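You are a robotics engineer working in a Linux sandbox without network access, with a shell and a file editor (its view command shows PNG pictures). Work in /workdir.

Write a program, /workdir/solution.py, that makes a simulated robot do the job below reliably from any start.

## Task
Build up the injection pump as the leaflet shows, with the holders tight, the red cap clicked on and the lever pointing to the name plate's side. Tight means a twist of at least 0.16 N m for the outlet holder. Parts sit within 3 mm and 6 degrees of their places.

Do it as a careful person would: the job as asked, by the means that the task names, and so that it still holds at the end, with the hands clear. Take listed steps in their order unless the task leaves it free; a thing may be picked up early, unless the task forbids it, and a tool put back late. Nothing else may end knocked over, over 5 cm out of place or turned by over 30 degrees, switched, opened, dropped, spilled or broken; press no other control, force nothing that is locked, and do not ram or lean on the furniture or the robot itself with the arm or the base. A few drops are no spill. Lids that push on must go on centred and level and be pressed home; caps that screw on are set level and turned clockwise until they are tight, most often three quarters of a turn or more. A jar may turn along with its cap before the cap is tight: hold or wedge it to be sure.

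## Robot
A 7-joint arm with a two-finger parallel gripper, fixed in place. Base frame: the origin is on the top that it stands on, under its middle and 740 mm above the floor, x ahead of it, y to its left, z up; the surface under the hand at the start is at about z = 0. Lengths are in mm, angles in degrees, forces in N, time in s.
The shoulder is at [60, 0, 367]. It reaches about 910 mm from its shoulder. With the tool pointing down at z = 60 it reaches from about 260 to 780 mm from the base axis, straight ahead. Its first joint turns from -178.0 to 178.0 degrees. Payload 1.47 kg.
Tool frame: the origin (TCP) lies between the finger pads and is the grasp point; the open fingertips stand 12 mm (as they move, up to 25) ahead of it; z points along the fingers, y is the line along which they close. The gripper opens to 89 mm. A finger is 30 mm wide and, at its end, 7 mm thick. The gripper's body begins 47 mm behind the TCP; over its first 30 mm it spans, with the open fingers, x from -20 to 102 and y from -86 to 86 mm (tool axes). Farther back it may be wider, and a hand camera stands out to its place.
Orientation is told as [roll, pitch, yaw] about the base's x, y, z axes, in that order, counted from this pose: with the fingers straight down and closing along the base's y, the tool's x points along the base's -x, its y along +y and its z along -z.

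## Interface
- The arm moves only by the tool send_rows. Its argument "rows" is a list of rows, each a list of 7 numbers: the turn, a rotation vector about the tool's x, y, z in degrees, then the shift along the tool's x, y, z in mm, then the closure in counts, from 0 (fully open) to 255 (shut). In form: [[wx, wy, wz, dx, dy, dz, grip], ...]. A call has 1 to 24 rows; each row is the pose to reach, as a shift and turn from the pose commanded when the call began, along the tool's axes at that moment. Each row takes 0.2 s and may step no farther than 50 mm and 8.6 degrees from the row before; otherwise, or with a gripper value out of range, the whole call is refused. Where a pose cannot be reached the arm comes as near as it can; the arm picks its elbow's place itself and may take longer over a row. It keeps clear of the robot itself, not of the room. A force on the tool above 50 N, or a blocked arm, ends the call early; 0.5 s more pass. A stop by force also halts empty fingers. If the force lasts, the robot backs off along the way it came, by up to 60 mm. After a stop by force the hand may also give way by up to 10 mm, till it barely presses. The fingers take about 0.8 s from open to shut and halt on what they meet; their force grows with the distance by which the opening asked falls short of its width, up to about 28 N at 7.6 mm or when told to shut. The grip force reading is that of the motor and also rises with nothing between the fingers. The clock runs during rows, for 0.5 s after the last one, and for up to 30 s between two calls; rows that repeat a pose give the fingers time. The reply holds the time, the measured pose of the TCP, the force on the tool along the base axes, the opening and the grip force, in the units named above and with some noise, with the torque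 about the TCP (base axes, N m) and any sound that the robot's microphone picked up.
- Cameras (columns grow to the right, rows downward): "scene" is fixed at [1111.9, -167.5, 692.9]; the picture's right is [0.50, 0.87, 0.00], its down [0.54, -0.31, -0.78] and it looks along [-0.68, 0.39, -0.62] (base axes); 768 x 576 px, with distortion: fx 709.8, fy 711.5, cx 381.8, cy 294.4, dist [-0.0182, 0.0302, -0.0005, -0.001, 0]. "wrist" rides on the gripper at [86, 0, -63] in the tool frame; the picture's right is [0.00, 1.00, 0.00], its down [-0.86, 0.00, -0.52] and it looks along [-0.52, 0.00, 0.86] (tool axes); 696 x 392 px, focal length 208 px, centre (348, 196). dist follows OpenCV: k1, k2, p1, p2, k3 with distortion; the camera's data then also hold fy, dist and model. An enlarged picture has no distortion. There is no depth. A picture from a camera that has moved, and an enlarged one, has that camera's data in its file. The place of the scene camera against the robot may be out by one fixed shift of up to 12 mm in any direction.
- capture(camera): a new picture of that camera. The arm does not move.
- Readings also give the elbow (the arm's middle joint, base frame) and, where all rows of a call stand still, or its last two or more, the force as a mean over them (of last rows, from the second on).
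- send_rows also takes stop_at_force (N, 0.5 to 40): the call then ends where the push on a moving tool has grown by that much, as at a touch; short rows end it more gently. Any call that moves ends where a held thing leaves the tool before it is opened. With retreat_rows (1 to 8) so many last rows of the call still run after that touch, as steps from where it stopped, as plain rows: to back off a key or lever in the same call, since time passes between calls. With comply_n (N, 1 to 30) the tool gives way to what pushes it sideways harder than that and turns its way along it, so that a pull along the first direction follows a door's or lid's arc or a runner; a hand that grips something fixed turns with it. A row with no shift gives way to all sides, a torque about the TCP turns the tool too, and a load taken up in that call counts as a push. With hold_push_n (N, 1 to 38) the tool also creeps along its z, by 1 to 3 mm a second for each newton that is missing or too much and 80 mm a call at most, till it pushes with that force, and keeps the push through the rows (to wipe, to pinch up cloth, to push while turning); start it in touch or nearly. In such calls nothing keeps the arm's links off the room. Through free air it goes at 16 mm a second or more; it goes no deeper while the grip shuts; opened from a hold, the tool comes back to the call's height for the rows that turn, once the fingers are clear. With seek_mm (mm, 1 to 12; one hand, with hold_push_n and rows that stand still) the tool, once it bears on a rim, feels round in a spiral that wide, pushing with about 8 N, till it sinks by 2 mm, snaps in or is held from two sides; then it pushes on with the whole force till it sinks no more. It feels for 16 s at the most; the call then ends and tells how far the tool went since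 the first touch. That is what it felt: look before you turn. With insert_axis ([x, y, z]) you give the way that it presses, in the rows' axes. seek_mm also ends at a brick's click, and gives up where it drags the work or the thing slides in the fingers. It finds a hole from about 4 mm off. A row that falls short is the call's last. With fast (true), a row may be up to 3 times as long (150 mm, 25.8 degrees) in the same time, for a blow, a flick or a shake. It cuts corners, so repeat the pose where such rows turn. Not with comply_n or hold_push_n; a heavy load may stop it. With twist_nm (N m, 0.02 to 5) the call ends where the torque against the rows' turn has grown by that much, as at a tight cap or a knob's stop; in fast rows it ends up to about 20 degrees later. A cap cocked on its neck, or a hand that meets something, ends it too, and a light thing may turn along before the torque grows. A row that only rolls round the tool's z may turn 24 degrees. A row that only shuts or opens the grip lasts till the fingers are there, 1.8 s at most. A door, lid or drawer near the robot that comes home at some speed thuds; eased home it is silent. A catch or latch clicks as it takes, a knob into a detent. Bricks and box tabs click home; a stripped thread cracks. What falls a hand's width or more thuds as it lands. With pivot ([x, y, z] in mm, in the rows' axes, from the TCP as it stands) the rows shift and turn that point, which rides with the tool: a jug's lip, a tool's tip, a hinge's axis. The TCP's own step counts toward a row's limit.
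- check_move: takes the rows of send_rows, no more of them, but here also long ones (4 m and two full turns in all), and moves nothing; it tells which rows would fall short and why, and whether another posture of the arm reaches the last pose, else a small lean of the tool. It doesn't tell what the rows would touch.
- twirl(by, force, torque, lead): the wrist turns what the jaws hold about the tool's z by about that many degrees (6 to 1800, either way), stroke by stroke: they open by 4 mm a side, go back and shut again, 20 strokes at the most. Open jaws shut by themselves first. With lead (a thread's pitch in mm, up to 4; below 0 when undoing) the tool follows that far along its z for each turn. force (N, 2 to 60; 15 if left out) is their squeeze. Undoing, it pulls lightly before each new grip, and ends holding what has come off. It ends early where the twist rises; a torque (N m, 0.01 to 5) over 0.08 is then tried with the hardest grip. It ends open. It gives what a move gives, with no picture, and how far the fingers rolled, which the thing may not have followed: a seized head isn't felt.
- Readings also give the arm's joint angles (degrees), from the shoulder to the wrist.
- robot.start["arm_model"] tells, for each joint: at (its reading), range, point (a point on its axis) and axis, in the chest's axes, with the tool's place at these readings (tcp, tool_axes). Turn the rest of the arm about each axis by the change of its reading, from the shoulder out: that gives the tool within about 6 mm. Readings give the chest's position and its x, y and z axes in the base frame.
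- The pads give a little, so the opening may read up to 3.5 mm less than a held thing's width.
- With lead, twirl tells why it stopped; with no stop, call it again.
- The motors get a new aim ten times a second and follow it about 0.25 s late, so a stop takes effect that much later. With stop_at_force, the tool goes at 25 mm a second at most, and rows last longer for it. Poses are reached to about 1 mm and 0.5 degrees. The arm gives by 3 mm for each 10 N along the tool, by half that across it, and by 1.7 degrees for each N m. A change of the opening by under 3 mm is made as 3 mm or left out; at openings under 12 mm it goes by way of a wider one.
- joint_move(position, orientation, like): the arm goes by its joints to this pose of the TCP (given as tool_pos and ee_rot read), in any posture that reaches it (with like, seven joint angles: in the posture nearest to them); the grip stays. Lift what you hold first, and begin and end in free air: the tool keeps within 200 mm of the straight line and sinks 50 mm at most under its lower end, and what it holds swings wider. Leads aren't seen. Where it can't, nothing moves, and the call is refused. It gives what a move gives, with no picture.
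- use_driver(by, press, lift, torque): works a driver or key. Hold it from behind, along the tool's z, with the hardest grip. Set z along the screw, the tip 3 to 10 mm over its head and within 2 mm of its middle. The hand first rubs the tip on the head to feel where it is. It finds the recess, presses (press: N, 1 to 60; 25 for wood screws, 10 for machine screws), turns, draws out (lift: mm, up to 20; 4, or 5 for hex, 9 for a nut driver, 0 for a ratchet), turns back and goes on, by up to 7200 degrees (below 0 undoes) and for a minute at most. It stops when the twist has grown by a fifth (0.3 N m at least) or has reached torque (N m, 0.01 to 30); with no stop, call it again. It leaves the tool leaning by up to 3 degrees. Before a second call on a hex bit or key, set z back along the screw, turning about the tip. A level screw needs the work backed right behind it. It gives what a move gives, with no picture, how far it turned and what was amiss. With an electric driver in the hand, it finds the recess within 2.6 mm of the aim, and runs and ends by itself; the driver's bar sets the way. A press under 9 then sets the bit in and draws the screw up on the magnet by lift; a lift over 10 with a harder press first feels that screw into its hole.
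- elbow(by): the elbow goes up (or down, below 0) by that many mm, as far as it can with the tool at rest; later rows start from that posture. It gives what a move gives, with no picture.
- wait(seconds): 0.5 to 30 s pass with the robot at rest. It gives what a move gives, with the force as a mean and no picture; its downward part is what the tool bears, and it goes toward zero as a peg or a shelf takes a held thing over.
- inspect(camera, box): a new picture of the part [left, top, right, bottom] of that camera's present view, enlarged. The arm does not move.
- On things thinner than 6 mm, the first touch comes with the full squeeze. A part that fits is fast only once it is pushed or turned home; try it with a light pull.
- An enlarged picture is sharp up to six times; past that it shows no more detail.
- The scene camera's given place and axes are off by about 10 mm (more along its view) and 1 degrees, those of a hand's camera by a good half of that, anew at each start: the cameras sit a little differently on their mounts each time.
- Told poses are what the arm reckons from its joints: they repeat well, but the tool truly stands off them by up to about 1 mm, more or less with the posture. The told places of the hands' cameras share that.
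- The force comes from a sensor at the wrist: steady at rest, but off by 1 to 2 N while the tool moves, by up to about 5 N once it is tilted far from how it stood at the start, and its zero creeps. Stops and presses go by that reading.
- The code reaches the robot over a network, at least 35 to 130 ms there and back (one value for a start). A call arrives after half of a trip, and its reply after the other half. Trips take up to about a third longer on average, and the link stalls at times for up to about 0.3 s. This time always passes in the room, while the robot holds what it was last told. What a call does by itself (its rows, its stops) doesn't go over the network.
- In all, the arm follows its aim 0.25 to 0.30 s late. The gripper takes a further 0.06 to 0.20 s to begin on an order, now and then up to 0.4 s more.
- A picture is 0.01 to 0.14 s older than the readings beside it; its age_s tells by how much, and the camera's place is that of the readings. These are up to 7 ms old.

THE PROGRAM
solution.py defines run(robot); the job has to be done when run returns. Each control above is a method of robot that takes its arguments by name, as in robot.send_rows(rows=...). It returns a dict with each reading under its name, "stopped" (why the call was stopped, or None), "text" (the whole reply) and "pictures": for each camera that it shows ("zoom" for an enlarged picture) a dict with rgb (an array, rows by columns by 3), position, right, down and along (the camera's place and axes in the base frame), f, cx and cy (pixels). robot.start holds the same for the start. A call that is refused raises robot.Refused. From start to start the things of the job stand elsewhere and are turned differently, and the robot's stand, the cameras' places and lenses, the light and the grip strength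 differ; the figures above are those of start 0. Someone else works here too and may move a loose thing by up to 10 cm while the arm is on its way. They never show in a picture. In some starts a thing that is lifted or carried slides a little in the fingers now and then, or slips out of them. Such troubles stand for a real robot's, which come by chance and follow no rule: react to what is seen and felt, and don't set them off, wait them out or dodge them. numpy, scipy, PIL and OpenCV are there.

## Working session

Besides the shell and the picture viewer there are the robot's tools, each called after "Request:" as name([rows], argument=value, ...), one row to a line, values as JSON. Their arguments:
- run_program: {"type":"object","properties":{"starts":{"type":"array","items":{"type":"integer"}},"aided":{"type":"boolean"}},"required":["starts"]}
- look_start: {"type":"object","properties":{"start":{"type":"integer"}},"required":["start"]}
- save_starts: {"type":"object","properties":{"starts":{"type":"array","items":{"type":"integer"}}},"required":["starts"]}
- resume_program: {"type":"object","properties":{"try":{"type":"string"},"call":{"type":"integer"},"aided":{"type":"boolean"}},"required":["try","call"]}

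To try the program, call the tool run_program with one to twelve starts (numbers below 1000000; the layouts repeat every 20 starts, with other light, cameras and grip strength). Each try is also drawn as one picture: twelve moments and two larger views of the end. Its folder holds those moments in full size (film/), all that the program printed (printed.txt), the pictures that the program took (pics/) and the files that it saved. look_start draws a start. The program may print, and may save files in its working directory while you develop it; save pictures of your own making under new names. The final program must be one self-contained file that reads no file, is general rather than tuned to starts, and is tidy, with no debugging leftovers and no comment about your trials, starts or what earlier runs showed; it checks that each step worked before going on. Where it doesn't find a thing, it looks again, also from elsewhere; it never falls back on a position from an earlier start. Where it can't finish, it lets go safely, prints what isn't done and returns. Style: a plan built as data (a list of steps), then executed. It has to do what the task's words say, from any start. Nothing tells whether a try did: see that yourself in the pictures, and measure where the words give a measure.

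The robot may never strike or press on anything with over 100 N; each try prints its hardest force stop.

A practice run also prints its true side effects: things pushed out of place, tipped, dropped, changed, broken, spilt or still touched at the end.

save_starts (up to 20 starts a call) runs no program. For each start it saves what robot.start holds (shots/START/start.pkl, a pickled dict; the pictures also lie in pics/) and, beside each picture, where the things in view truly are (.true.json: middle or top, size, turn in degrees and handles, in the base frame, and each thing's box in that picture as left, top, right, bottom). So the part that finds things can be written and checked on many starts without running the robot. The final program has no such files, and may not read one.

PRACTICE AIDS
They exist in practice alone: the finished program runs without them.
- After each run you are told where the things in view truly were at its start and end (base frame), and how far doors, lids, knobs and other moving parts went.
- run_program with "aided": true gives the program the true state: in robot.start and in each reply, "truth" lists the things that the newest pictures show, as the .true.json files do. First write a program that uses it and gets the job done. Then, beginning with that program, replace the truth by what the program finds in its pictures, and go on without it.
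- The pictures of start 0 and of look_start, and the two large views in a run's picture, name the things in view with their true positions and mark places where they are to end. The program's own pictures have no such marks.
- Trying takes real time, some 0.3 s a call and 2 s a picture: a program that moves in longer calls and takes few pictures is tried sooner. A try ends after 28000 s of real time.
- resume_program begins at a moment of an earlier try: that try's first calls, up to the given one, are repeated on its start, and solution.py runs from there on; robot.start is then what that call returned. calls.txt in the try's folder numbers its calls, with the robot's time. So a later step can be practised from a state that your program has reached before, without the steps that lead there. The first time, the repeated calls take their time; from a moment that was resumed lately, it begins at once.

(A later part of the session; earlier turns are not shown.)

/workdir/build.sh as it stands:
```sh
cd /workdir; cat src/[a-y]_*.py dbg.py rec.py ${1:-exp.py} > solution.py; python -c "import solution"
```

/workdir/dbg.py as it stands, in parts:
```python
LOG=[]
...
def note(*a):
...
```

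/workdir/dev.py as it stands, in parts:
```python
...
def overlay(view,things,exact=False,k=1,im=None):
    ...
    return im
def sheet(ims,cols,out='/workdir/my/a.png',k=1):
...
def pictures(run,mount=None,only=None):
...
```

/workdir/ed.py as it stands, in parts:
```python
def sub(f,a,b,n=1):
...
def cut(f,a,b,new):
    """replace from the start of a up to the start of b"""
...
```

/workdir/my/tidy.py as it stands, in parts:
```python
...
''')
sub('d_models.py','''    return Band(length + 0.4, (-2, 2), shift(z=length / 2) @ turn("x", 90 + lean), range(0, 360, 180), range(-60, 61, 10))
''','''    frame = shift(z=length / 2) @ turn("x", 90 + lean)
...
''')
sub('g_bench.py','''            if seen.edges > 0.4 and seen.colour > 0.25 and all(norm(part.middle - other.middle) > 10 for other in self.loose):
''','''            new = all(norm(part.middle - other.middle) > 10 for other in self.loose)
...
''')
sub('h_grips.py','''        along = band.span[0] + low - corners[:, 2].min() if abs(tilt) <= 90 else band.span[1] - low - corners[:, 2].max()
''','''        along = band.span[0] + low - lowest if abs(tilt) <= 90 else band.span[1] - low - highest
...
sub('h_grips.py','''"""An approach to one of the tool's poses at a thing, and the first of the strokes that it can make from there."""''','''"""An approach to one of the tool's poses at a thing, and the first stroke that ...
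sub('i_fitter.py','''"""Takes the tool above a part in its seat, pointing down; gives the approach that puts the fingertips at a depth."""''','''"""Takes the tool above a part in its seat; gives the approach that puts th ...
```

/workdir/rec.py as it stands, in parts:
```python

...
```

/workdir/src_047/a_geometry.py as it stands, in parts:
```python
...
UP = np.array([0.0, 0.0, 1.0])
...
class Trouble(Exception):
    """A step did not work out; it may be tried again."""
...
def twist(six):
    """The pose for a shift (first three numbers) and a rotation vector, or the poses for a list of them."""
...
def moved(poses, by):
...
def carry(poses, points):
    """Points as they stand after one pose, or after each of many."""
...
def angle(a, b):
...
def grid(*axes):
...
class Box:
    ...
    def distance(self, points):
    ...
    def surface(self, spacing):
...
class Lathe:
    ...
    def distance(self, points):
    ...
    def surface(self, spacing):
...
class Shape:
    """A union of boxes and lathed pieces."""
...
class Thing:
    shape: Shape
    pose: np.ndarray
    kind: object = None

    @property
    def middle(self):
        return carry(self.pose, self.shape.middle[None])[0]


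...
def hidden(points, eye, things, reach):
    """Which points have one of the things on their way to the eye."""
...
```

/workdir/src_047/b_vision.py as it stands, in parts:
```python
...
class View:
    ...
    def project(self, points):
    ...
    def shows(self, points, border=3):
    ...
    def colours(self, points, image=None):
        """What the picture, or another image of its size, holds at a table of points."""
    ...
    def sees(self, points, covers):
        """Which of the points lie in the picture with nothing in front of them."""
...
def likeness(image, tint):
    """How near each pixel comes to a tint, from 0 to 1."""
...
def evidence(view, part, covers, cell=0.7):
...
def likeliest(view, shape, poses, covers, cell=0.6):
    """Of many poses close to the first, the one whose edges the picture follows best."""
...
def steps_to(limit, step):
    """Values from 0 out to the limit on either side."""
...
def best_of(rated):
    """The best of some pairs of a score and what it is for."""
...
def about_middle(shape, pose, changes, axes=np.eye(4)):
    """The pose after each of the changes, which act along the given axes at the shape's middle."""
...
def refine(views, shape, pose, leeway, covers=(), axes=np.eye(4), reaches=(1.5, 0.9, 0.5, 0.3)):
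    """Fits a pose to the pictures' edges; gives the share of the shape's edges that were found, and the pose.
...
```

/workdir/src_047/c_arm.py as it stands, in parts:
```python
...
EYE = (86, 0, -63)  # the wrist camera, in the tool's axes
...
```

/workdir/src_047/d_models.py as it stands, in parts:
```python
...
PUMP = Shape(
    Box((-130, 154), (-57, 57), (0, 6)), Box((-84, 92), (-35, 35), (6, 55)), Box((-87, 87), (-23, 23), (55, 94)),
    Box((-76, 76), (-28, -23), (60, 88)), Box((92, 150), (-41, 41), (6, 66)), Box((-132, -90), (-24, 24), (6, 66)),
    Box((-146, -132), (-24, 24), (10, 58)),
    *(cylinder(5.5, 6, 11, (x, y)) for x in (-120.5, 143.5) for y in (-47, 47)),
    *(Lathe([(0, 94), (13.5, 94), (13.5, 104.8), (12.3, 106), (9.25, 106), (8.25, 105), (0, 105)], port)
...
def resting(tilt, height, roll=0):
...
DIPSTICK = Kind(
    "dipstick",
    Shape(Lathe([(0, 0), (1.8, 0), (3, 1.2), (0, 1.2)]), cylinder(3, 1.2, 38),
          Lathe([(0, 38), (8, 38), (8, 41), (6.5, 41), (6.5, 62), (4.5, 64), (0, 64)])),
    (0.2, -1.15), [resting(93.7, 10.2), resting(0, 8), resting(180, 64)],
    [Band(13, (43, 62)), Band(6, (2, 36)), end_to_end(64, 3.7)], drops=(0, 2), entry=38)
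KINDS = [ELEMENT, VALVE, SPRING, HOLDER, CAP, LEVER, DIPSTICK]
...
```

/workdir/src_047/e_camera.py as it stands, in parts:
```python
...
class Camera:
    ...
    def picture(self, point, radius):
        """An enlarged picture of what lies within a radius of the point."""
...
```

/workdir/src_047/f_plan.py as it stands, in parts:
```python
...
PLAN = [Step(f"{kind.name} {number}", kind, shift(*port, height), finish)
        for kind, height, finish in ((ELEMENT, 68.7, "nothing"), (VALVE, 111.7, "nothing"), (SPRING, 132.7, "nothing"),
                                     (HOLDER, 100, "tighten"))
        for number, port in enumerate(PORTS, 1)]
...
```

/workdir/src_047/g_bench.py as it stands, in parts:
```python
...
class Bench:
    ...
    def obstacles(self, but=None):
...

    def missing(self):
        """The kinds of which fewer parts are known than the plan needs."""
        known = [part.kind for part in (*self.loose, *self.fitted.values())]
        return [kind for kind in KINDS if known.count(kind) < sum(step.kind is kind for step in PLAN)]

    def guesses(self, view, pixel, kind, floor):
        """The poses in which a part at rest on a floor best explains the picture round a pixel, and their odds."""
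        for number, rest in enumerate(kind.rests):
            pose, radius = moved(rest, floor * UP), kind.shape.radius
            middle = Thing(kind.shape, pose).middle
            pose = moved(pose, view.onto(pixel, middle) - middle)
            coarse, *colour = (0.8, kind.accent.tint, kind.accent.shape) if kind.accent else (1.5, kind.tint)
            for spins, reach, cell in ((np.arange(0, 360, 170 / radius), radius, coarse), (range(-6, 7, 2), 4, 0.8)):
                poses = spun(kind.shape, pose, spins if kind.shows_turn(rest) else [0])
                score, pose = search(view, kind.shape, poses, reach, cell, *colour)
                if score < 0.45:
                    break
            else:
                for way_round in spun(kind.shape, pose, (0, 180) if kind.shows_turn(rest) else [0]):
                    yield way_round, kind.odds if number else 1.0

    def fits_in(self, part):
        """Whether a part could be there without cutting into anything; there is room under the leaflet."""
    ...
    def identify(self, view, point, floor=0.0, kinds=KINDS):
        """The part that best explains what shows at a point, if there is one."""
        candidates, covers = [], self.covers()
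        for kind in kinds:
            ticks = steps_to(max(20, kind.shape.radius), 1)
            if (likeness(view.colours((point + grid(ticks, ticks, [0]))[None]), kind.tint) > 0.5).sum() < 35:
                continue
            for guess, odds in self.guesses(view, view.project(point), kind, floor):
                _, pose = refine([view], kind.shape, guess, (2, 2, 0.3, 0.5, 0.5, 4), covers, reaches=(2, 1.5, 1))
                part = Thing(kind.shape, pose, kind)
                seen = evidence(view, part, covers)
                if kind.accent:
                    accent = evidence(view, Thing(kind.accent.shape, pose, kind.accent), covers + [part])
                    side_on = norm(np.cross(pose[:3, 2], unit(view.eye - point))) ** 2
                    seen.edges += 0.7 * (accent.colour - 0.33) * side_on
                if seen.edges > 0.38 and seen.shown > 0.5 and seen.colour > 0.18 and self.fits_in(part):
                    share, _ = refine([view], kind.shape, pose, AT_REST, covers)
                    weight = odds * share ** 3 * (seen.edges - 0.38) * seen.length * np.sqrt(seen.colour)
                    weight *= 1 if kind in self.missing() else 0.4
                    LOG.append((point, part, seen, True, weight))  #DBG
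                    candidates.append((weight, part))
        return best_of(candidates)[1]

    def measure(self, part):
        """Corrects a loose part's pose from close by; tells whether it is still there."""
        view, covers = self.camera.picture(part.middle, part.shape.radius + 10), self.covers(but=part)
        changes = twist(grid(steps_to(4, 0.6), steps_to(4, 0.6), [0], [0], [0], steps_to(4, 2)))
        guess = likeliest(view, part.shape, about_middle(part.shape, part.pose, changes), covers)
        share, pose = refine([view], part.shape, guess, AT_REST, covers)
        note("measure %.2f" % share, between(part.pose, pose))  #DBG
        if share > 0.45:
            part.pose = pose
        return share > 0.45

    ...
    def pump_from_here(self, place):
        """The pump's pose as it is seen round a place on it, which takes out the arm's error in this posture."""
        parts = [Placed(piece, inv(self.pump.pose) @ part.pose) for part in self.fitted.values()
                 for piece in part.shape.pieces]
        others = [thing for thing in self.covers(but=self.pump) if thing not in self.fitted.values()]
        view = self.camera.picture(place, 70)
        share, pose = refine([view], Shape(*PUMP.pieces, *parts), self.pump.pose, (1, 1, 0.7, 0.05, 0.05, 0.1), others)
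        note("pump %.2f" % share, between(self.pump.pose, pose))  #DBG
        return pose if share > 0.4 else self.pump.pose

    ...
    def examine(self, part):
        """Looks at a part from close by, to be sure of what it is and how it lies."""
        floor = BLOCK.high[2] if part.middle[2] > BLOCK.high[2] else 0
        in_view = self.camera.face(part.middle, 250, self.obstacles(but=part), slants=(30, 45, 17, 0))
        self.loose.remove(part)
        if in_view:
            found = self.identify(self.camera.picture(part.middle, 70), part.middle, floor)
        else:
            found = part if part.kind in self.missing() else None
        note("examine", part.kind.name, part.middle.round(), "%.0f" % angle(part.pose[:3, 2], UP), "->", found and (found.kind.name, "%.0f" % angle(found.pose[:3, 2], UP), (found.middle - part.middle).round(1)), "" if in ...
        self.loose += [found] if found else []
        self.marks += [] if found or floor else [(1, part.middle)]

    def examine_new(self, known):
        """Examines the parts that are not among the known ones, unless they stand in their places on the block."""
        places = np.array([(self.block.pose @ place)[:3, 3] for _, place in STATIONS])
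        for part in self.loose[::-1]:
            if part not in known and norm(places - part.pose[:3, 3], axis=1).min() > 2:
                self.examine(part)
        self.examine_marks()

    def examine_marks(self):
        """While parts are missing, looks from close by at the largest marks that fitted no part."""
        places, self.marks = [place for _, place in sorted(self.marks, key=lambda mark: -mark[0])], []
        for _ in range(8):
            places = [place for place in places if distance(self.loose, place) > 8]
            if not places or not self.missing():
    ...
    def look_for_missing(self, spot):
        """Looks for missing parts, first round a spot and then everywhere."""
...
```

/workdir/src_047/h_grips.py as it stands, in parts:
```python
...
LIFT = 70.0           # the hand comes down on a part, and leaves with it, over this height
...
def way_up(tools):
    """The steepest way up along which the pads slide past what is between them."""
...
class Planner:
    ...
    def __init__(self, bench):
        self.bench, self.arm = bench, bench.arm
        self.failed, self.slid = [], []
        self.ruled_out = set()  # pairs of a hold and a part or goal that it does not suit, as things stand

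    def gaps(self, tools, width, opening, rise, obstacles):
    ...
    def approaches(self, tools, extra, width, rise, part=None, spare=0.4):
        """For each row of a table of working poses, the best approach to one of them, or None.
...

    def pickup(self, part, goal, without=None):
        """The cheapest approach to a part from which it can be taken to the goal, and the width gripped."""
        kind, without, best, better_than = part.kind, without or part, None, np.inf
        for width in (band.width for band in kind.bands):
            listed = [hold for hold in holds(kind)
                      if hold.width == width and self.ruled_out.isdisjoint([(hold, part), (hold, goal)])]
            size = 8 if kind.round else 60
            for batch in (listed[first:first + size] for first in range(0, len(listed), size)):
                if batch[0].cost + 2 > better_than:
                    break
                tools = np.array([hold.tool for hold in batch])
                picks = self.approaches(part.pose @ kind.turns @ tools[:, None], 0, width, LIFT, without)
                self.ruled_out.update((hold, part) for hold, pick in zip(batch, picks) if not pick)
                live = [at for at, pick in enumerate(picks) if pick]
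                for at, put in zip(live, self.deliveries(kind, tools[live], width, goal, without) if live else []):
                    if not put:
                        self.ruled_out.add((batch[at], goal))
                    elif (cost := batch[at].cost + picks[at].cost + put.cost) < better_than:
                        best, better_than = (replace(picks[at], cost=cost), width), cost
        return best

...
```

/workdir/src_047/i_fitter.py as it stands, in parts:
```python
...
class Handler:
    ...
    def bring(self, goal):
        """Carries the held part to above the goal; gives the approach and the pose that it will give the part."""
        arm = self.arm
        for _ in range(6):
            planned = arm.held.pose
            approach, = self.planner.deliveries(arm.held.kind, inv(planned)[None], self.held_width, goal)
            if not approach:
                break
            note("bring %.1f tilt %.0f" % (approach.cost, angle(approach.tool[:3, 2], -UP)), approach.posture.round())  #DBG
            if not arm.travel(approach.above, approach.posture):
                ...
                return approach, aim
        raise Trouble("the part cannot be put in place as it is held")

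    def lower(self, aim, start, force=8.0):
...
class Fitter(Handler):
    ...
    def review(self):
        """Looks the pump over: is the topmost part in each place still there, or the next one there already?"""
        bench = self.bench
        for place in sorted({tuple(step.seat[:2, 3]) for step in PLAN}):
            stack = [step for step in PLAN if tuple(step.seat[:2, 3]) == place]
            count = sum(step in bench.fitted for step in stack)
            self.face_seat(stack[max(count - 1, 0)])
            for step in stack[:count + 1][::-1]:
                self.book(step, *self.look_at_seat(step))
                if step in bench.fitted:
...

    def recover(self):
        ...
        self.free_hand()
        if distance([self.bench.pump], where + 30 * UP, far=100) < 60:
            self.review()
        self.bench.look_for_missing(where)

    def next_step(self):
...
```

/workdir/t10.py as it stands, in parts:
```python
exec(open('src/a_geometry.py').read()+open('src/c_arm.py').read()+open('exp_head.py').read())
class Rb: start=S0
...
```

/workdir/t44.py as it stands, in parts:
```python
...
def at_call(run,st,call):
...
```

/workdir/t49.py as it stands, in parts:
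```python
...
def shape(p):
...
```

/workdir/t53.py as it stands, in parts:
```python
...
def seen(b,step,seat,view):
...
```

```bash
cd /workdir && cat > e3.py <<'EOF'
from ed import *
sub('g_bench.py','''        view = self.camera.picture(place, 70)
        share, pose = refine([view], Shape(*PUMP.pieces, *parts), self.pump.pose, (1, 1, 0.7, 0.05, 0.05, 0.1), others)
''','''        view, shape, fits = self.camera.picture(place, 70), Shape(*PUMP.pieces, *parts), []
        for reach, doubt in ((0, 0), (6, 0.08)):
            shifts = twist(grid(steps_to(reach, 0.6), steps_to(reach, 0.6), [0], [0], [0], [0]))
            guess = likeliest(view, shape, about_middle(shape, self.pump.pose, shifts), others)
            share, pose = refine([view], shape, guess, (1, 1, 0.7, 0.05, 0.05, 0.1), others)
            fits.append((share - doubt, pose))
        share, pose = best_of(fits)
''')
sub('g_bench.py','''        """Corrects a loose part's pose from close by; tells whether it is still there."""
        view, covers = self.camera.picture(part.middle, part.shape.radius + 10), self.covers(but=part)
''','''        """Corrects a loose part's pose from close by; tells whether it is still there, as far as that shows."""
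        view, covers = self.camera.picture(part.middle, part.shape.radius + 10), self.covers(but=part)
        if view.sees(carry(part.pose, part.shape.surface()), covers).mean() < 0.3:
            return True
''')
sub('d_models.py','[resting(93.7, 10.2), resting(0, 8), resting(180, 64)]','[resting(93.7, 10.2), resting(0, 8)]')
sub('i_fitter.py','''            count = sum(step in bench.fitted for step in stack)
''','''            count = sum(step in bench.fitted for step in stack)
            if stack[-1].finish == "tighten" and stack[-1] in self.done:
                continue
''')
sub('i_fitter.py','''        """Looks the pump over: is the topmost part in each place still there, or the next one there already?"""
''','''        """Looks the pump over: is the topmost loose part in each place still there, or the next one there already?"""
''')
sub('i_fitter.py','''        if distance([self.bench.pump], where + 30 * UP, far=100) < 60:
            self.review()
        self.bench.look_for_missing(where)
''','''        at_pump = distance([self.bench.pump], where + 30 * UP, far=100) < 60
        if at_pump:
            self.review()
        self.bench.look_for_missing(where)
        if self.bench.missing() and not at_pump:
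            self.review()
''')
EOF
python e3.py; cat src/c_arm.py
```

```text
# ---------------------------------------------------------- hand and arm

FULL_OPENING = 88.9
PAD_HALF_WIDTH, PAD_LENGTH = 15.0, 38.0
EYE = (86, 0, -63)  # the wrist camera, in the tool's axes
STAND = Thing(Shape(Box((-150, 141), (-136, 225), (68, 103)), cylinder(112, 0, 70),
                    cylinder(66, 100, 430, (60, 0)), cylinder(45, 100, 900, (-115, 180))), np.eye(4))


def fingertip(opening):
    """How far the fingertips stand ahead of the TCP; they swing on a linkage."""
    return np.sqrt(55 ** 2 - (opening / 2 - 9) ** 2) - 29.7


@lru_cache(maxsize=None)
def fingers(opening):
    """The two fingers in the tool's axes, their ends first."""
    half, tip = opening / 2, fingertip(opening)
    finger = [(15, half, half + 7, tip - 41, tip), (11, half + 7, half + 14, tip - 44, tip - 8.5),
              (12, half + 4, half + 19, tip - 70, tip - 40), (12, half + 19, half + 31, tip - 70, tip - 47),
              (12, half + 31, half + 42, tip - 70, tip - 56), (12, 20, 54 + 0.42 * opening, -80, tip - 62)]
    return Shape(*(Box((-x, x), (side * inner, side * outer), (back, front))
                   for x, inner, outer, back, front in finger for side in (-1, 1)))


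@lru_cache(maxsize=None)
def hand(opening):
    """The fingers with the gripper's body and its camera."""
    return Shape(*fingers(opening).pieces,
                 Box((-22, 22), (-52, 52), (-77, -47)), Box((-38, 38), (-52, 52), (-150, -77)),
                 Box((-60, -30), (-19, 19), (-130, -88)), Box((72, 108), (-18, 18), (-100, -58)),
                 Box((30, 85), (-10, 10), (-145, -90)), Box((-40, 40), (-56, 56), (-180, -150)))


@lru_cache(maxsize=None)
def hand_points(opening):
    """Points on the hand, and the room that each needs; only the fingers' ends may come close."""
    pieces = hand(opening).pieces
    ends = np.vstack([piece.surface(5.5) for piece in pieces[:4]])
    rest = np.vstack([piece.surface(13) for piece in pieces[4:]])
    return np.vstack([ends, rest]), np.r_[np.zeros(len(ends)), np.full(len(rest), 2.5)]


def told_pose(reading):
    return shift(*reading["tool_pos"]) @ turn("xyz", reading["ee_rot"]) @ FINGERS_DOWN


class Kinematics:
    """The arm's joints, for many postures at once."""
    MARGINS = np.array([12, 10, 100, 8, 36, 25, 13])

    def __init__(self, start):
        model = start["arm_model"]
        chest = shift(*start["chest position"])
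        chest[:3, :3] = np.transpose(start["chest axes"])
        self.home = np.array(model["at"], float)
        self.low, self.high = np.transpose(model["range"]) + np.array([self.MARGINS, -self.MARGINS])
        self.points = carry(chest, np.array(model["point"], float))
        self.axes = unit(np.array(model["axis"]) @ chest[:3, :3].T)
        self.tool = told_pose(start)

    def forward(self, postures):
        """The tool's poses, and each joint's point and axis."""
        pose = np.tile(np.eye(4), (len(postures), 1, 1))
        points, axes = [], []
        for point, axis, change in zip(self.points, self.axes, np.radians(postures - self.home).T):
            points.append(pose[:, :3] @ np.r_[point, 1])
            axes.append(pose[:, :3, :3] @ axis)
            cross = np.zeros((4, 4))
            cross[:3] = np.c_[np.cross(np.eye(3), axis), np.cross(point, axis)]
            change = change[:, None, None]
            pose = pose @ (np.eye(4) + np.sin(change) * cross + (1 - np.cos(change)) * (cross @ cross))
        return pose @ self.tool, np.stack(points, 1), np.stack(axes, 1)

    def solve(self, poses, postures, rounds=30):
        """From given postures to ones that reach the poses, elbow up; also tells which are usable."""
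        postures = np.array(postures, float)
        for round_ in range(rounds):
            tool, points, axes = self.forward(postures)
            spin = Rotation.from_matrix(poses[:, :3, :3] @ tool[:, :3, :3].swapaxes(1, 2)).as_rotvec()
            error = np.c_[(poses[:, :3, 3] - tool[:, :3, 3]) / 300, spin]
            jacobian = np.concatenate([np.cross(axes, tool[:, None, :3, 3] - points) / 300, axes], 2)
            wish = np.zeros_like(postures)
            if round_ < rounds - 5:
                wish[:, 2] = -0.15 * postures[:, 2]
                wish = np.radians(wish + 1.5 * (np.clip(postures, self.low + 14, self.high - 14) - postures))
            rest = error - np.einsum("nj,njk->nk", wish, jacobian)
            damped = jacobian.swapaxes(1, 2) @ jacobian + 2e-3 * np.eye(6)
            step = np.degrees(wish + (jacobian @ np.linalg.solve(damped, rest[..., None]))[..., 0])
            postures += step / np.maximum(1, abs(step).max(1, keepdims=True) / 25)
        return postures, (self.play(postures) > 0) & (norm(error, axis=1) < 1e-3)

    def play(self, postures):
        """For each posture, how near a joint comes to the end of its range."""
        return np.minimum(postures - self.low, self.high - postures).min(1)

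    def seeds(self, poses):
        """For each pose, postures to start solving from: the arm toward it, the wrist wound every way."""
        wrist = poses[:, :3] @ (0, 0, -240, 1) - self.points[0]
        wrists = grid([-80, 0, 80], [-120, 0, 120])
        seeds = np.tile([0.0, 15, 0, 110, 0, 55, 0], (len(poses), len(wrists), 1))
        seeds[..., 0] = heading(wrist)[:, None]
        seeds[..., [4, 6]] = wrists
        return seeds

    def balls(self, postures):
        """The tool's poses, and centres of balls that fill the forearm and the wrist."""
        tool, points, axes = self.forward(postures)
        forearm = [points[:, 5] - back * axes[:, 4] for back in range(0, 350, 40)]
        motor = [points[:, 5] + side * axes[:, 5] for side in (-40, 40)]
        flange = [points[:, 6] - back * axes[:, 6] for back in (30, 65, 100)]
        return tool, np.stack(forearm + motor + flange, 1)


class Arm:
    """The robot's controls, with moves planned round the things in the room."""
    LINK_RADIUS = 55.0
    WIDE_GAP, NARROW_GAP = 14.0, 4.0

    def __init__(self, robot, obstacles):
        self.robot, self.obstacles = robot, obstacles
        self.reading = robot.start
        self.kinematics = Kinematics(robot.start)
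        self.opening = FULL_OPENING
        self.held = None
        self.at_rest = True

    @property
    def pose(self):
        return told_pose(self.reading)

    @property
    def posture(self):
        return np.array(self.reading["joint angles"], float)

    @property
    def width(self):
        return round(self.reading["grip_width"])

    @property
    def downward(self):
        """Straight down, in the tool's axes."""
        return (-UP @ self.pose[:3, :3]).tolist()

    def call(self, control, **arguments):
        self.reading = getattr(self.robot, control)(**arguments)
        self.at_rest = control == "wait"
        return self.reading

    def rest(self):
        if not self.at_rest:
            self.call("wait", seconds=0.5)

    def send(self, steps, **options):
        closure = float(np.clip(255 * (1 - self.opening / FULL_OPENING), 0, 255))
        return self.call("send_rows", rows=[[*map(float, np.roll(step, 3)), closure] for step in steps], **options)

    def grip(self, opening):
        self.opening = opening
        return self.send([np.zeros(6)] * 2)["grip_width"]

    def line(self, target, stride=20.0, **options):
        """Moves straight to a pose; tells whether a force or a limit cut the move short."""
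        way = between(self.pose, target)
        count = int(np.clip(np.ceil(max(norm(way[:3]) / stride, norm(way[3:]) / 5)), 1, 23))
        steps = [way * min(1, (number + 1) / count) for number in range(count + 1)]
        return bool(self.send(steps, **options)["stopped"])

    def trim(self, target):
        """Takes out what is left of the way to a pose, unless the tool touches something."""
        free = np.array(self.reading["contact_force"])
        for _ in range(3):
            way = between(self.pose, target)
            if norm(way[:3]) < 0.55 and norm(way[3:]) < 0.4 or norm(self.reading["contact_force"] - free) > 2.5:
                break
            self.line(target)

    def room(self, tools, opening, obstacles):
        """For each pose of the tool, the gap between the hand and the obstacles."""
        points, needs = hand_points(opening)
        return np.concatenate([(distance(obstacles, carry(tools[first:first + 100], points)) - needs).min(1)
                               for first in range(0, len(tools), 100)])

    def link_room(self, postures):
        """For each posture, the gap between the arm's links and the room."""
        balls = self.kinematics.balls(postures)[1]
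        gaps = distance(self.obstacles(), balls, self.LINK_RADIUS + Shape.FAR)
        return np.minimum(gaps, balls[..., 2]).min(1) - self.LINK_RADIUS

    def body_room(self, postures):
        """For each posture, the gap that the arm, the hand and its load keep from the room."""
        tools = self.kinematics.forward(postures)[0]
        points, needs = hand_points(self.width)
        if self.held:
            load = carry(self.held.pose, self.held.shape.surface())
            points, needs = np.vstack([points, load]), np.r_[needs, np.zeros(len(load))]
        points = carry(tools, points)
        gaps = np.minimum(distance(self.obstacles(), points), points[..., 2]) - needs
        return np.minimum(gaps.min(1), self.link_room(postures))

    def postures_for(self, poses, then=(), spare=1.0):
        """For each pose the best posture and its cost, infinite where there is none.

        From that posture the arm can go on through the poses listed in then. With spare, it keeps more room.
        """
        seeds = self.kinematics.seeds(poses)
        count = seeds.shape[1]
        postures, usable = self.kinematics.solve(np.repeat(poses, count, 0), seeds.reshape(-1, 7))
        onward = postures.copy()
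        for later in (poses, *then):
            live = np.flatnonzero(usable)
            if len(live):
                reached, good = self.kinematics.solve(later[live // count], onward[live], 12)
                roomy = (self.kinematics.play(reached) > 3 * spare) & (self.link_room(reached) > 4 + 7 * spare)
                usable[live] = good & roomy & (abs(reached - onward[live]).max(1) < 45)
                onward[live] = reached
        cost = norm((postures - self.posture) * [2, 2, 2, 2, 1, 1, 0.5], axis=1) + abs(postures[:, 2])
        cost = np.where(usable, cost, np.inf).reshape(-1, count)
        return postures.reshape(-1, count, 7)[np.arange(len(poses)), cost.argmin(1)], cost.min(1)

    def raised(self, posture, rise):
        """A posture with the tool higher, and nearer to the base where it would be out of reach."""
        tool = self.kinematics.forward(posture[None])[0][0]
        inward = unit((self.kinematics.points[0] - tool[:3, 3]) * (1, 1, 0))
        poses = np.array([moved(tool, rise * (UP + share * inward)) for share in (0, 0.3, 0.8, -0.5)])
        postures, usable = self.kinematics.solve(poses, np.tile(posture, (len(poses), 1)), 15)
        return postures[usable][0] if usable.any() else posture

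    def leg_room(self, start, end, ends):
        """The smallest gap on a leg; a route may leave and reach a tight spot without being faulted for it."""
        postures = np.linspace(start, end, int(norm((end - start) * [12, 12, 8, 9, 5, 5, 3]) / 14) + 2)
        from_ends = norm(postures[:, None] - ends, axis=-1)
        allowance = np.maximum(self.WIDE_GAP + 1.5 - self.body_room(ends) - 2 * from_ends, 0).max(1)
        return (self.body_room(postures) + allowance).min()

    def routes(self, goal):
        """Lists of postures that lead to the goal, the more direct ones first."""
        start = self.posture
        yield [goal]
        for rise in (50, 110, 190, 290):
            above_start, above_goal = self.raised(start, rise), self.raised(goal, rise)
            yield [self.raised((start + goal) / 2, rise), goal]
            yield [above_start, goal]
            yield [above_goal, goal]
            yield [above_start, above_goal, goal]
            yield [above_start, self.raised((above_start + above_goal) / 2, rise), above_goal, goal]
        above_start, above_goal = self.raised(start, 110), self.raised(goal, 110)
        for stop in self.detours((start + goal) / 2):
            yield [above_start, stop, above_goal, goal]

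    def detours(self, middle):
        """Postures scattered round a given one that leave plenty of room, the nearest first."""
        offsets = np.random.default_rng(0).normal(0, 35, (400, 7))
        stops = middle + offsets[np.argsort(norm(offsets, axis=1))]
        stops = stops[self.kinematics.play(stops) > 0]
        return stops[self.body_room(stops) > 25][:40] if len(stops) else []

    def swing(self, start, end, target=None):
        """Goes by the joints; in halves where the tool would stray far from a straight line or the arm refuses."""
        tools = self.kinematics.forward(np.linspace(start, end, 9))[0]
        places, target = tools[:, :3, 3], tools[-1] if target is None else target
        strays = norm(places - np.linspace(places[0], places[-1], 9), axis=1).max() > 110
        if not (strays or places[:, 2].min() < places[[0, -1], 2].min() - 30 or abs(end - start).max() > 160):
            angles = Rotation.from_matrix((target @ FINGERS_DOWN)[:3, :3]).as_euler("xyz", degrees=True)
            try:
                self.call("joint_move", position=target[:3, 3].tolist(), orientation=angles.tolist(), like=end.tolist())
            except self.robot.Refused:
                note("refused", start.round(), end.round())  #DBG
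                if abs(end - start).max() > 12:
                    return self.swing_in_halves(start, end, target)
                self.line(target)
            if self.reading["stopped"]:
                raise Trouble(f"the arm was stopped on its way: {self.reading['stopped']}")
        else:
            self.swing_in_halves(start, end, target)

    def swing_in_halves(self, start, end, target):
        self.swing(start, (start + end) / 2)
        self.swing((start + end) / 2, end, target)

    def travel(self, target, posture):
        """Takes the tool through free air to a pose, in the given posture; tells whether there was a way."""
        ends = np.array([self.posture, posture])
        best, best_gap = None, self.NARROW_GAP
        for route in self.routes(posture):
            legs = list(zip([ends[0]] + route, route))
            gaps = list(takewhile(lambda gap: gap > best_gap + 1, (self.leg_room(*leg, ends) for leg in legs)))
            if len(gaps) == len(legs):
                best, best_gap = legs, min(gaps)
            if best_gap >= self.WIDE_GAP - 1:
                break
        if best is None:
            return False
        for start, end in best[:-1]:
            self.swing(start, end)
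        self.swing(*best[-1], target)
        return norm(between(self.pose, target)) < 5

    def climb(self, height):
        """Takes the tool up to a height, where it is much lower."""
        if self.pose[2, 3] < height - 50:
            posture = self.raised(self.posture, height - self.pose[2, 3])
            self.travel(self.kinematics.forward(posture[None])[0][0], posture)
```

```bash
cd /workdir && grep -n -E "TROUBLE|load|bring|take" runs/047_start428/log.txt | sed -n 1,120p | cut -c1-200 | grep -B6 -A6 TROUBLE | head -120
```

```text
99: 308 take delivery spring [690. 224.  57.] direct cost 2.9 tilt 0/0 w16
102: 317 bring 1.2 tilt 0 [ 39.   5.  -0. 134.  -0.  41.   9.]
103: 320 load [0.86 0.86] [-0.42 -0.29 -0.98 -0.    0.   -0.  ]
109: 329 take outlet holder [397. 156.  16.] direct cost 6.6 tilt 36/60 w34
112: 340 bring 2.1 tilt 60 [ 22. -12.   1. 168.  98.  54.  28.]
113: 344 load [0.49 0.49] [-1.8   0.26  0.93  0.04 22.82 -0.01]
114: 344 TROUBLE the part cannot be put in place as it is held
115: 344 bring 0.6 tilt 7 [ 21.  12.  -2. 148.  -8.  13.  27.]
116: 348 load [0.69 0.69] [-0.84 -0.04 -0.23  0.07  1.34 -0.01]
138: 391 take outlet holder [418. 135.  16.] direct cost 6.5 tilt 36/60 w34
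141: 401 bring 2.0 tilt 60 [ 23. -12.   0. 167.  98.  53.  28.]
142: 406 load [0.52 0.52] [-2.17  0.24  0.46  0.14 21.93 -0.03]
143: 406 TROUBLE the part cannot be put in place as it is held
144: 406 bring 0.7 tilt 8 [ 21.  12.  -2. 149. -12.  11.  31.]
145: 410 load [0.68 0.68] [ 0.07  0.01 -0.1   0.09 -0.27 -0.01]
167: 453 take outlet holder [420. 134.  16.] direct cost 6.5 tilt 37/60 w34
170: 463 bring 2.1 tilt 60 [ 23. -12.   0. 167.  98.  53.  28.]
171: 468 load [0.71 0.71] [ 0.52  0.25 -0.86  0.17 -0.53 -0.07]
184: 496 take outlet holder [404.  13.  16.] direct cost 6.8 tilt 22/75 w34
```

```bash
cd /workdir && cat > e3.py <<'EOF'
from ed import *
sub('h_grips.py','''        self.failed, self.slid = [], []
''','''        self.failed, self.slid = [], []
        self.unsteady = []      # the tilts of the holds in which a part has swung
''')
sub('h_grips.py','''    def pickup(self, part, goal, without=None):
''','''    def picks(self, part, tools, width, without):
        """For each pose of the tool in the part's axes, the best approach to the part, in sight of it if that can be."""
        poses = part.pose @ part.kind.turns @ tools[:, None]
        eyes = moved(poses, LIFT * way_up(poses))[..., :3, :] @ (*EYE, 1)
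        blind = hidden(part.middle[None], eyes.reshape(-1, 3), self.bench.obstacles(but=without), 100)
        swings = (abs(angle(tools[:, :3, 2], -UP)[:, None] - self.unsteady) < 8).sum(1, keepdims=True)
        return self.approaches(poses, 3 * blind.reshape(len(tools), -1) + 2 * swings, width, LIFT, without)

    def pickup(self, part, goal, without=None):
''')
sub('h_grips.py','''                picks = self.approaches(part.pose @ kind.turns @ tools[:, None], 0, width, LIFT, without)
''','''                picks = self.picks(part, tools, width, without)
''')
sub('i_fitter.py','''        arm = self.arm
        for _ in range(6):
            planned = arm.held.pose
''','''        arm, tilt = self.arm, angle(self.arm.held.pose[2, :3], -UP)
        for _ in range(6):
            planned = arm.held.pose
''')
sub('i_fitter.py','''        raise Trouble("the part cannot be put in place as it is held")
''','''        self.planner.unsteady.append(tilt)
        raise Trouble("the part cannot be put in place as it is held")
''')
EOF
python e3.py; sh build.sh; cat t92.py; cat t29.py | head -40
```

```text
from t44 import *
import sys
lay=pickle.load(open('my/layouts.pkl','rb'));rng=np.random.default_rng(int(sys.argv[1]))
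for L in map(int,sys.argv[2:]):
    run,st=lay[L];f,b,a=at_call(run,'state%d'%st,st);del f.rec
    kind=DIPSTICK;step=PLAN[-1];b.loose=[]
    spots=list(b.free_spots());spot=spots[rng.integers(len(spots))]
    pose=turn('z',rng.uniform(0,360))@kind.rests[0];pose=moved(pose,(spot-Thing(kind.shape,pose).middle)*(1,1,0));part=Thing(kind.shape,pose,kind);b.loose=[part]
    seat=b.pump.pose@step.seat;goal=Goal([seat],kind.drops,kind.entry+22);out=[]
    for n in range(6):
        goal.spare=.8**n;t0=time.time();mv=f.plan_move([part],goal)
        if not mv: out.append('NONE %.0fs'%(time.time()-t0));break
        if mv[2] is goal:
            hold=inv(part.pose)@mv[1][0].tool;b.loose=[];put,=f.planner.deliveries(kind,hold[None],mv[1][1],goal)
            out.append('direct %.0fs tilt %.0f w%.0f drop %.0f cost %.1f'%(time.time()-t0,angle(hold[:3,2],-UP),mv[1][1],(put.tool@inv(hold))[2,3]-seat[2,3],put.cost));break
        part.pose=mv[2].poses[0];out.append('relay->%.0f d%d %.0fs'%(angle(part.pose[:3,2],UP),max(mv[2].drops),time.time()-t0))
    else: out.append('ENDLESS')
    print(L,' | '.join(out),flush=True)
from t27 import *
def views_at(run,calls):
    d=pickle.load(open('runs/%s/bench.pkl'%run,'rb'));V=pictures(run,d['mount']);return [[v for v in V if v.call==c][0] for c in calls]
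def calls(run,name,what):
    out=[];on=False
    for l in open('runs/%s/log.txt'%run):
        w=l.split()
        if w[1]=='take': on=name in l
        if on and w[1]==what: out.append(int(w[0]))
    return out
if __name__=='__main__':
  ims=[]
  for run,name,what in (('020_start9','lever','measure'),('020_start9','lever','load'),('020_start17','lever','load'),('020_start9','lever','seated'),('020_start16','spring','load'),('020_start11','spring','load')):
    v,=views_at(run,calls(run,name,what)[:1]);ims.append((255*(v.image[...,::-1].clip(0,255)/255)**.6).astype(np.uint8))
  sheet(ims,3,k=.9)
```

```bash
cd /workdir && export OMP_NUM_THREADS=1; (timeout 500 python t92.py 1 0 2 3 5 6 8 9 10 2>&1 | tail -12) & (timeout 500 python t92.py 2 11 12 13 14 15 16 17 18 19 2>&1 | tail -12); wait
```

```text
11 relay->94 d0 18s | direct 11s tilt 45 w13 drop 2 cost 2.1
12 direct 8s tilt 30 w13 drop -0 cost 1.3
13 direct 10s tilt 30 w13 drop 0 cost 1.3
14 direct 8s tilt 30 w13 drop -0 cost 1.3
15 relay->94 d0 18s | direct 10s tilt 45 w13 drop 2 cost 2.2
16 relay->94 d0 12s | direct 11s tilt 45 w13 drop 2 cost 2.1
17 relay->94 d0 13s | direct 10s tilt 45 w13 drop 2 cost 2.1
18 direct 8s tilt 30 w13 drop 0 cost 1.3
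19 direct 12s tilt 30 w13 drop 0 cost 2.9
0 direct 10s tilt 30 w13 drop 0 cost 1.3
2 direct 9s tilt 30 w13 drop -0 cost 1.3
3 relay->94 d0 20s | direct 11s tilt 45 w13 drop 2 cost 2.2
5 relay->94 d0 17s | direct 11s tilt 45 w13 drop 2 cost 2.2
6 direct 11s tilt 45 w13 drop 2 cost 2.2
8 relay->94 d0 15s | direct 11s tilt 45 w13 drop 2 cost 2.1
9 direct 9s tilt 30 w13 drop -0 cost 1.3
10 relay->94 d0 15s | direct 13s tilt 30 w13 drop 0 cost 3.0
```

```bash
cd /workdir && export OMP_NUM_THREADS=1; ls runs/047_start429/*.pkl runs/047_start432/*.pkl | xargs -n1 basename | tr '\n' ' '; grep -n -E "examine|mark|TROUBLE" runs/047_start429/log.txt | cut -c1-170; echo; grep -n -E "examine|mark|TROUBLE" runs/047_start432/log.txt | cut -c1-170
```

```text
bench.pkl record.pkl state215.pkl state242.pkl state267.pkl state288.pkl state311.pkl state333.pkl state356.pkl state383.pkl state410.pkl state434.pkl state623.pkl state665.pkl state713.pkl state759.pkl state788.pkl state828.pkl state904.pkl state961.pkl bench.pkl record.pkl state185.pkl state212.pkl state239.pkl state267.pkl state289.pkl state314.pkl state336.pkl state361.pkl state387.pkl state411.pkl state452.pkl state496.pkl state539.pkl state565.pkl state606.pkl state683.pkl 8:  87 examine pumping element [ 782. -173.   26.] 180 -> ('pumping element', '0', array([ 3.1, -0.6, -0. ])) 
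9:  90 examine lever [ 383. -183.    9.] 90 -> None 
10:  93 examine red cap [607. -93.   9.] 0 -> ('red cap', '0', array([-0.6,  0.4, -0.1])) 
11:  96 examine pumping element [ 514. -233.   26.] 0 -> ('pumping element', '0', array([0.1, 0.7, 0. ])) 
12:  99 examine lever [ 437. -334.    8.] 0 -> ('lever', '0', array([-0.7,  0.1,  0. ])) 
13: 102 examine outlet holder [ 412. -255.   16.] 97 -> ('outlet holder', '97', array([ 0.6,  1.3, -0.1])) 
14: 105 examine lever [ 388. -153.    7.] 177 -> ('lever', '90', array([-2.2, -4. ,  1.9])) 
15: 108 examine pumping element [412. -66.  26.] 0 -> ('pumping element', '0', array([-0.5,  1.5,  0. ])) 
16: 111 examine outlet holder [264.  31.  16.] 97 -> ('outlet holder', '96', array([-0. ,  0.7, -0.2])) 
17: 114 examine outlet holder [ 312. -104.   16.] 96 -> ('outlet holder', '96', array([-0.5,  0.3, -0. ])) 
18: 117 mark [ 378. -198.   10.] None
19: 200 examine lever [ 329. -123.    9.] 90 -> None 
20: 203 examine lever [ 377. -181.    7.] 177 -> None 
21: 206 mark [ 329. -123.    9.] None
22: 209 mark [ 377. -202.   10.] None
23: 212 mark [ 337. -466.   10.] None
24: 215 mark [ 360. -486.   10.] None
122: 448 TROUBLE the part did not come up with the hand
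123: 454 examine lever [ 382. -182.    9.] 90 -> None 
124: 457 examine outlet holder [ 377. -299.   16.] 96 -> ('outlet holder', '96', array([-0. , -0.5,  0. ])) 
127: 504 examine red cap [607. -93.   9.] 0 -> ('red cap', '0', array([-0.4,  0.1, -0. ])) 
128: 507 examine dipstick [ 383. -181.    8.] 94 -> ('lever', '177', array([ 3.4, -3.6, -1.3])) 
129: 510 examine lever [ 437. -335.    8.] 0 -> ('lever', '0', array([-0.1,  0.5,  0. ])) 
130: 513 examine outlet holder [ 377. -299.   16.] 96 -> ('outlet holder', '96', array([ 0.3,  0.2, -0.1])) 
131: 516 examine lever [ 382. -154.    9.] 90 -> None 
132: 519 examine outlet holder [264.  31.  16.] 97 -> ('outlet holder', '96', array([ 0.6,  0.7, -0.1])) 
133: 522 examine outlet holder [ 311. -104.   16.] 96 -> ('outlet holder', '96', array([ 0.1,  0.9, -0.1])) 
134: 525 mark [ 382. -154.    9.] None
135: 608 examine lever [ 323. -125.    9.] 90 -> None 
136: 611 mark [ 323. -125.    9.] None
137: 614 mark [ 337. -465.   10.] None
138: 617 mark [ 397. -525.   10.] None
139: 620 mark [ 317. -445.   10.] None
140: 623 mark [ 391. -149.   10.] None
221: 828 TROUBLE no dipstick is to be seen
236: 904 examine lever [ 390. -157.    9.] 90 -> ('dipstick', '94', array([ -5.5, -23.7,  -0.6])) 
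240: 915 examine dipstick [ 359. -257.    8.] 94 -> ('dipstick', '94', array([-0.4,  0.4, -0. ])) 
245: 928 TROUBLE the arm was stopped on its way: the held thing left the tool; the commanded pose is now the measured one
258: 961 examine dipstick [391. -72.   8.] 94 -> ('dipstick', '94', array([0.2, 0.7, 0. ])) 

8:  87 examine dipstick [695. 398.   8.] 94 -> ('lever', '177', array([ -0.3, -19.8,  -1.4])) 
9:  90 examine pumping element [701. 343.  26.] 0 -> ('pumping element', '0', array([-0.5,  0.3, -0.1])) 
10:  93 examine pumping element [403. 171.  26.] 0 -> ('pumping element', '0', array([-0.3,  0.4, -0. ])) 
11:  96 examine red cap [477. 372.   9.] 0 -> ('red cap', '0', array([ 0.2, -0.1, -0.1])) 
12:  99 examine pumping element [621. 120.  26.] 0 -> ('pumping element', '0', array([ 0.4,  0.1, -0.1])) 
13: 102 examine lever [474. 194.   8.] 0 -> ('lever', '0', array([ 0.2, -0.2,  0. ])) 
14: 105 examine outlet holder [179.  92.  16.] 97 -> ('outlet holder', '96', array([ 0.2, -0.1, -0.1])) 
15: 108 examine outlet holder [305. 112.  16.] 97 -> ('outlet holder', '96', array([ 0.3, -0.2, -0.1])) 
16: 111 examine outlet holder [249. 201.  16.] 96 -> ('outlet holder', '97', array([ 0.6, -0.4,  0.1])) 
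17: 173 examine dipstick [697. 398.   8.] 94 -> None 
18: 176 examine lever [468. 468.   7.] 177 -> None 
19: 179 mark [468. 468.   7.] None
20: 182 mark [410. 460.  10.] None
21: 185 mark [367. 459.  10.] None
189: 606 TROUBLE no dipstick is to be seen
204: 683 examine dipstick [696. 398.   8.] 94 -> ('dipstick', '94', array([-0.2, -0.9, -0. ])) 
212: 709 examine dipstick [470.  85.   8.] 94 -> ('dipstick', '94', array([ 0.6, -2.3, -0.3])) 
```

```bash
cd /workdir && export OMP_NUM_THREADS=1; cat > t96.py <<'EOF'
from t44 import *
def test(run,st,cs,P):
    f,b,a=at_call(run,st,1);V={v.call:v for v in pictures(run,b.camera.mount,cs)};P=np.array(P,float)
    b.loose=[p for p in b.loose if norm(p.middle-P)>40];ims=[]
    for c in cs:
        if c not in V: continue
        a.reading=[r for n,k,r in f.rec[:c+1] if 'tool_pos' in r][-1];v=V[c];v.image*=b.camera.gains.astype(np.float32)
        kind=DIPSTICK;ticks=steps_to(max(20,kind.shape.radius),1);cols=v.colours((P+grid(ticks,ticks,[0]))[None])[0]
        logs=np.log(cols+4);t=logs[:,::2]-logs[:,1:2];y=t[t[:,1]<-.5]
        print(run,c,'gains',b.camera.gains.round(2),'count',(likeness(cols[None],kind.tint)>.5).sum(),'yellow n',len(y),np.median(y,0).round(2) if len(y) else None, np.median(cols[t[:,1]<-.5],0) if len(y) else None)
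        things=[]
        for guess,odds in b.guesses(v,v.project(P),kind,0):
            _,pose=refine([v],kind.shape,guess,(2,2,.3,.5,.5,4),b.covers(),reaches=(2,1.5,1));part=Thing(kind.shape,pose,kind);s=evidence(v,part,b.covers())
            print('   ',part.middle.round(),'%.0f'%angle(pose[:3,2],UP),'e%.2f c%.2f sh%.2f'%(s.edges,s.colour,s.shown),b.fits_in(part));things.append(part)
        ims.append(overlay(v,things[:1],k=1))
    return ims
ims=test('047_start429','state215',(90,117,203,209),(382,-180,8))+test('047_start429','state623',(507,),(382,-180,8))+test('047_start432','state185',(87,173),(696,398,8))
sheet(ims,3,k=.8)
EOF
python t96.py
```

```text
047_start429 90 gains [0.98 0.99 1.03] count 238 yellow n 412 [ 0.23 -1.48] [111.87  87.44  14.59]
    [ 382. -180.    8.] 94 e0.62 c0.34 sh1.00 True
    [ 382. -180.    8.] 94 e0.22 c0.29 sh1.00 True
047_start429 117 gains [0.98 0.99 1.03] count 238 yellow n 360 [ 0.23 -1.38] [146.28 114.05  24.19]
    [ 383. -180.    8.] 94 e0.62 c0.29 sh1.00 True
    [ 384. -181.    8.] 94 e0.20 c0.31 sh1.00 True
047_start429 203 gains [0.98 0.99 1.03] count 246 yellow n 402 [ 0.22 -1.49] [139.84 110.06  20.33]
    [ 382. -180.    8.] 94 e0.74 c0.32 sh1.00 True
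    [ 381. -180.    8.] 94 e0.26 c0.26 sh1.00 True
047_start429 209 gains [0.98 0.99 1.03] count 227 yellow n 359 [ 0.22 -1.42] [171.97 137.72  27.67]
    [ 382. -180.    8.] 94 e0.70 c0.32 sh1.00 True
    [ 384. -181.    8.] 94 e0.25 c0.31 sh1.00 True
047_start429 507 gains [0.98 0.99 1.03] count 244 yellow n 409 [ 0.23 -1.48] [122.61  96.12  16.89]
    [ 382. -180.    8.] 94 e0.63 c0.34 sh1.00 True
    [ 382. -180.    8.] 94 e0.20 c0.30 sh1.00 True
047_start432 87 gains [1.   0.98 1.02] count 237 yellow n 350 [ 0.21 -1.29] [156.72 127.68  27.84]
    [695. 398.   8.] 94 e0.51 c0.33 sh0.85 True
    [696. 397.   8.] 94 e0.12 c0.31 sh0.98 True
047_start432 173 gains [1.   0.98 1.02] count 238 yellow n 345 [ 0.21 -1.32] [164.64 131.93  29.46]
    [696. 397.   8.] 94 e0.56 c0.33 sh0.86 True
    [696. 398.   8.] 94 e0.16 c0.31 sh0.98 True
```

```bash
cd /workdir && cat > e3.py <<'EOF'
from ed import *
sub('a_geometry.py','''    kind: object = None

    @property
    def middle''','''    kind: object = None
    sureness: float = np.inf

    @property
    def middle''')
cut('g_bench.py','    def missing(self):','    def guesses(','''    def surplus(self, kind):
        """How many more parts of a kind are known than the plan needs."""
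        known = [part.kind for part in (*self.loose, *self.fitted.values())]
        return known.count(kind) - sum(step.kind is kind for step in PLAN)

    def missing(self):
        return [kind for kind in KINDS if self.surplus(kind) < 0]

''')
sub('g_bench.py','ticks = steps_to(max(20, kind.shape.radius), 1)','ticks = steps_to(max(20, 1.6 * kind.shape.radius), 1)')
sub('g_bench.py','''                    weight = odds * share ** 3 * (seen.edges - 0.38) * seen.length * np.sqrt(seen.colour)
                    weight *= 1 if kind in self.missing() else 0.4
                    LOG.append((point, part, seen, True, weight))  #DBG
                    candidates.append((weight, part))
''','''                    part.sureness = odds * share ** 3 * (seen.edges - 0.38) * seen.length * np.sqrt(seen.colour)
                    LOG.append((point, part, seen, True, part.sureness))  #DBG
                    candidates.append((part.sureness * (1 if kind in self.missing() else 0.4), part))
''')
sub('g_bench.py','''        """Examines the parts that are not among the known ones, unless they stand in their places on the block."""
''','''        """Examines the parts that are not among the known ones, unless they stand in their places on the block.

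        Where a kind has been found too often, the least sure finds count as marks only.
        """
''')
sub('g_bench.py','''                self.examine(part)
        self.examine_marks()
''','''                self.examine(part)
        for part in sorted(self.loose, key=lambda part: part.sureness):
            if part not in known and self.surplus(part.kind) > 0 and self.missing():
                note("surplus", part.kind.name, part.middle.round(), "%.1f" % part.sureness)  #DBG
                self.loose.remove(part)
                self.marks.append((1, part.middle))
        self.examine_marks()
''')
sub('g_bench.py','''(found.middle - part.middle).round(1)), "" if''','''(found.middle - part.middle).round(1), round(found.sureness, 1)), "" if''')
EOF
python e3.py; sh build.sh; export OMP_NUM_THREADS=1; cat > t97.py <<'EOF'
from t76 import *
test('047_start429','state215',(105,),(388,-153,7),0,drop=60)
test('047_start429','state215',(90,117,203,209),(383,-183,9),0,drop=60)
test('047_start429','state623',(507,516),(382,-154,9),0,drop=60)
test('047_start432','state185',(87,173),(696,398,8),0)
test('047_start432','state185',(102,),(474,194,8),0)
test('047_start429','state215',(99,),(437,-334,8),0)
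EOF
python t97.py
```

```text
start429 105 slant 30 ('dipstick', array([ 381.9, -179.8,    8.2]), '94') ['stick 94 e0.59 w12.7', 'lever 90 e0.45 w0.3'] 3.6
start429 90 slant 30 ('dipstick', array([ 381.8, -179.6,    8.1]), '94') ['stick 94 e0.60 w12.2', 'lever 90 e0.40 w0.0'] 3.8
start429 117 slant 16 ('dipstick', array([ 382. , -180.1,    8.1]), '94') ['stick 94 e0.59 w4.8', 'lever 90 e0.50 w0.4', 'lever 90 e0.44 w0.2'] 3.9
start429 203 slant 29 ('dipstick', array([ 382.1, -180.1,    8.1]), '94') ['stick 94 e0.74 w15.3', 'lever 90 e0.47 w0.5', 'lever 177 e0.50 w0.4', 'lever 0 e0.44 w0.3'] 3.6
start429 209 slant 16 ('dipstick', array([ 382. , -180.1,    8.1]), '94') ['stick 94 e0.72 w9.4', 'lever 90 e0.56 w0.7', 'lever 90 e0.54 w0.5', 'lever 177 e0.48 w0.4'] 3.9
start429 507 slant 34 ('dipstick', array([ 381.8, -179.8,    8.1]), '94') ['stick 94 e0.63 w14.7', 'lever 90 e0.46 w0.2', 'lever 90 e0.38 w0.0'] 3.8
start429 516 slant 30 ('dipstick', array([ 384.6, -180.8,    8.1]), '94') ['stick 94 e0.61 w5.0', 'lever 90 e0.46 w0.6'] 3.8
start432 87 slant 30 None [] 3.8
start432 173 slant 30 None [] 3.8
start432 102 slant 30 ('lever', array([474.5, 193.9,   8. ]), '0') ['lever 0 e0.75 w43.4', 'lever 177 e0.66 w5.0', 'lever 90 e0.43 w0.6', 'valve 0 e0.52 w0.5'] 3.6
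start429 99 slant 30 ('lever', array([ 436., -334.,    8.]), '0') ['lever 0 e0.77 w53.2', 'lever 177 e0.66 w2.8', 'valve 0 e0.49 w0.3', 'lever 90 e0.42 w0.2'] 3.9
```

```bash
cd /workdir && export OMP_NUM_THREADS=1; cat > t97.py <<'EOF'
from t76 import *
V=test('047_start432','state185',(87,173),(695,398,8),0,drop=40)
f,b,a=at_call('047_start432','state185',1);print([(p.kind.name,p.middle.round()) for p in b.loose if norm(p.middle-(695,398,8))<90]);print(carry(inv(b.leaflet.pose),np.array([[695,398,8.]])))
p=[l[1] for l in LOG if l[1].kind is DIPSTICK][0];body=carry(p.pose,p.shape.surface())+2*UP
for t in b.covers(): print(t.kind.name if t.kind else len(t.shape.pieces),distance([t],body).min().round(1),end='; ')
sheet([overlay(v,[p],k=1) for v in V.values()],2,k=.9)
EOF
python t97.py
```

```text
start432 87 slant 30 ('lever', array([696.9, 378.7,   8. ]), '0') ['lever 0 e0.46 w0.4', 'lever 177 e0.52 w0.4'] 3.5
start432 173 slant 30 ('dipstick', array([695.5, 397.3,   8.1]), '94') ['stick 94 e0.57 w6.2', 'lever 0 e0.46 w0.7', 'lever 177 e0.46 w0.2'] 3.6
[('lever', array([695., 378.,   7.])), ('pumping element', array([701., 344.,  26.]))]
[[371.41 -45.31  69.52]]
4 30.0; 12 30.0; 18 30.0; 5 25.0; 2 30.0; delivery valve 30.0; delivery valve 30.0; delivery valve 30.0; delivery spring 30.0; delivery spring 30.0; delivery spring 30.0; lever -2.4; pumping element 14.1; pumping element 30.0; red cap 30.0; pumping element 30.0; lever 30.0; outlet holder 30.0; outlet holder 30.0; outlet holder 30.0; 12 30.0; 
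```

```bash
cd /workdir && sh build.sh && cp -r src src_048
```

```text
(no output)
```

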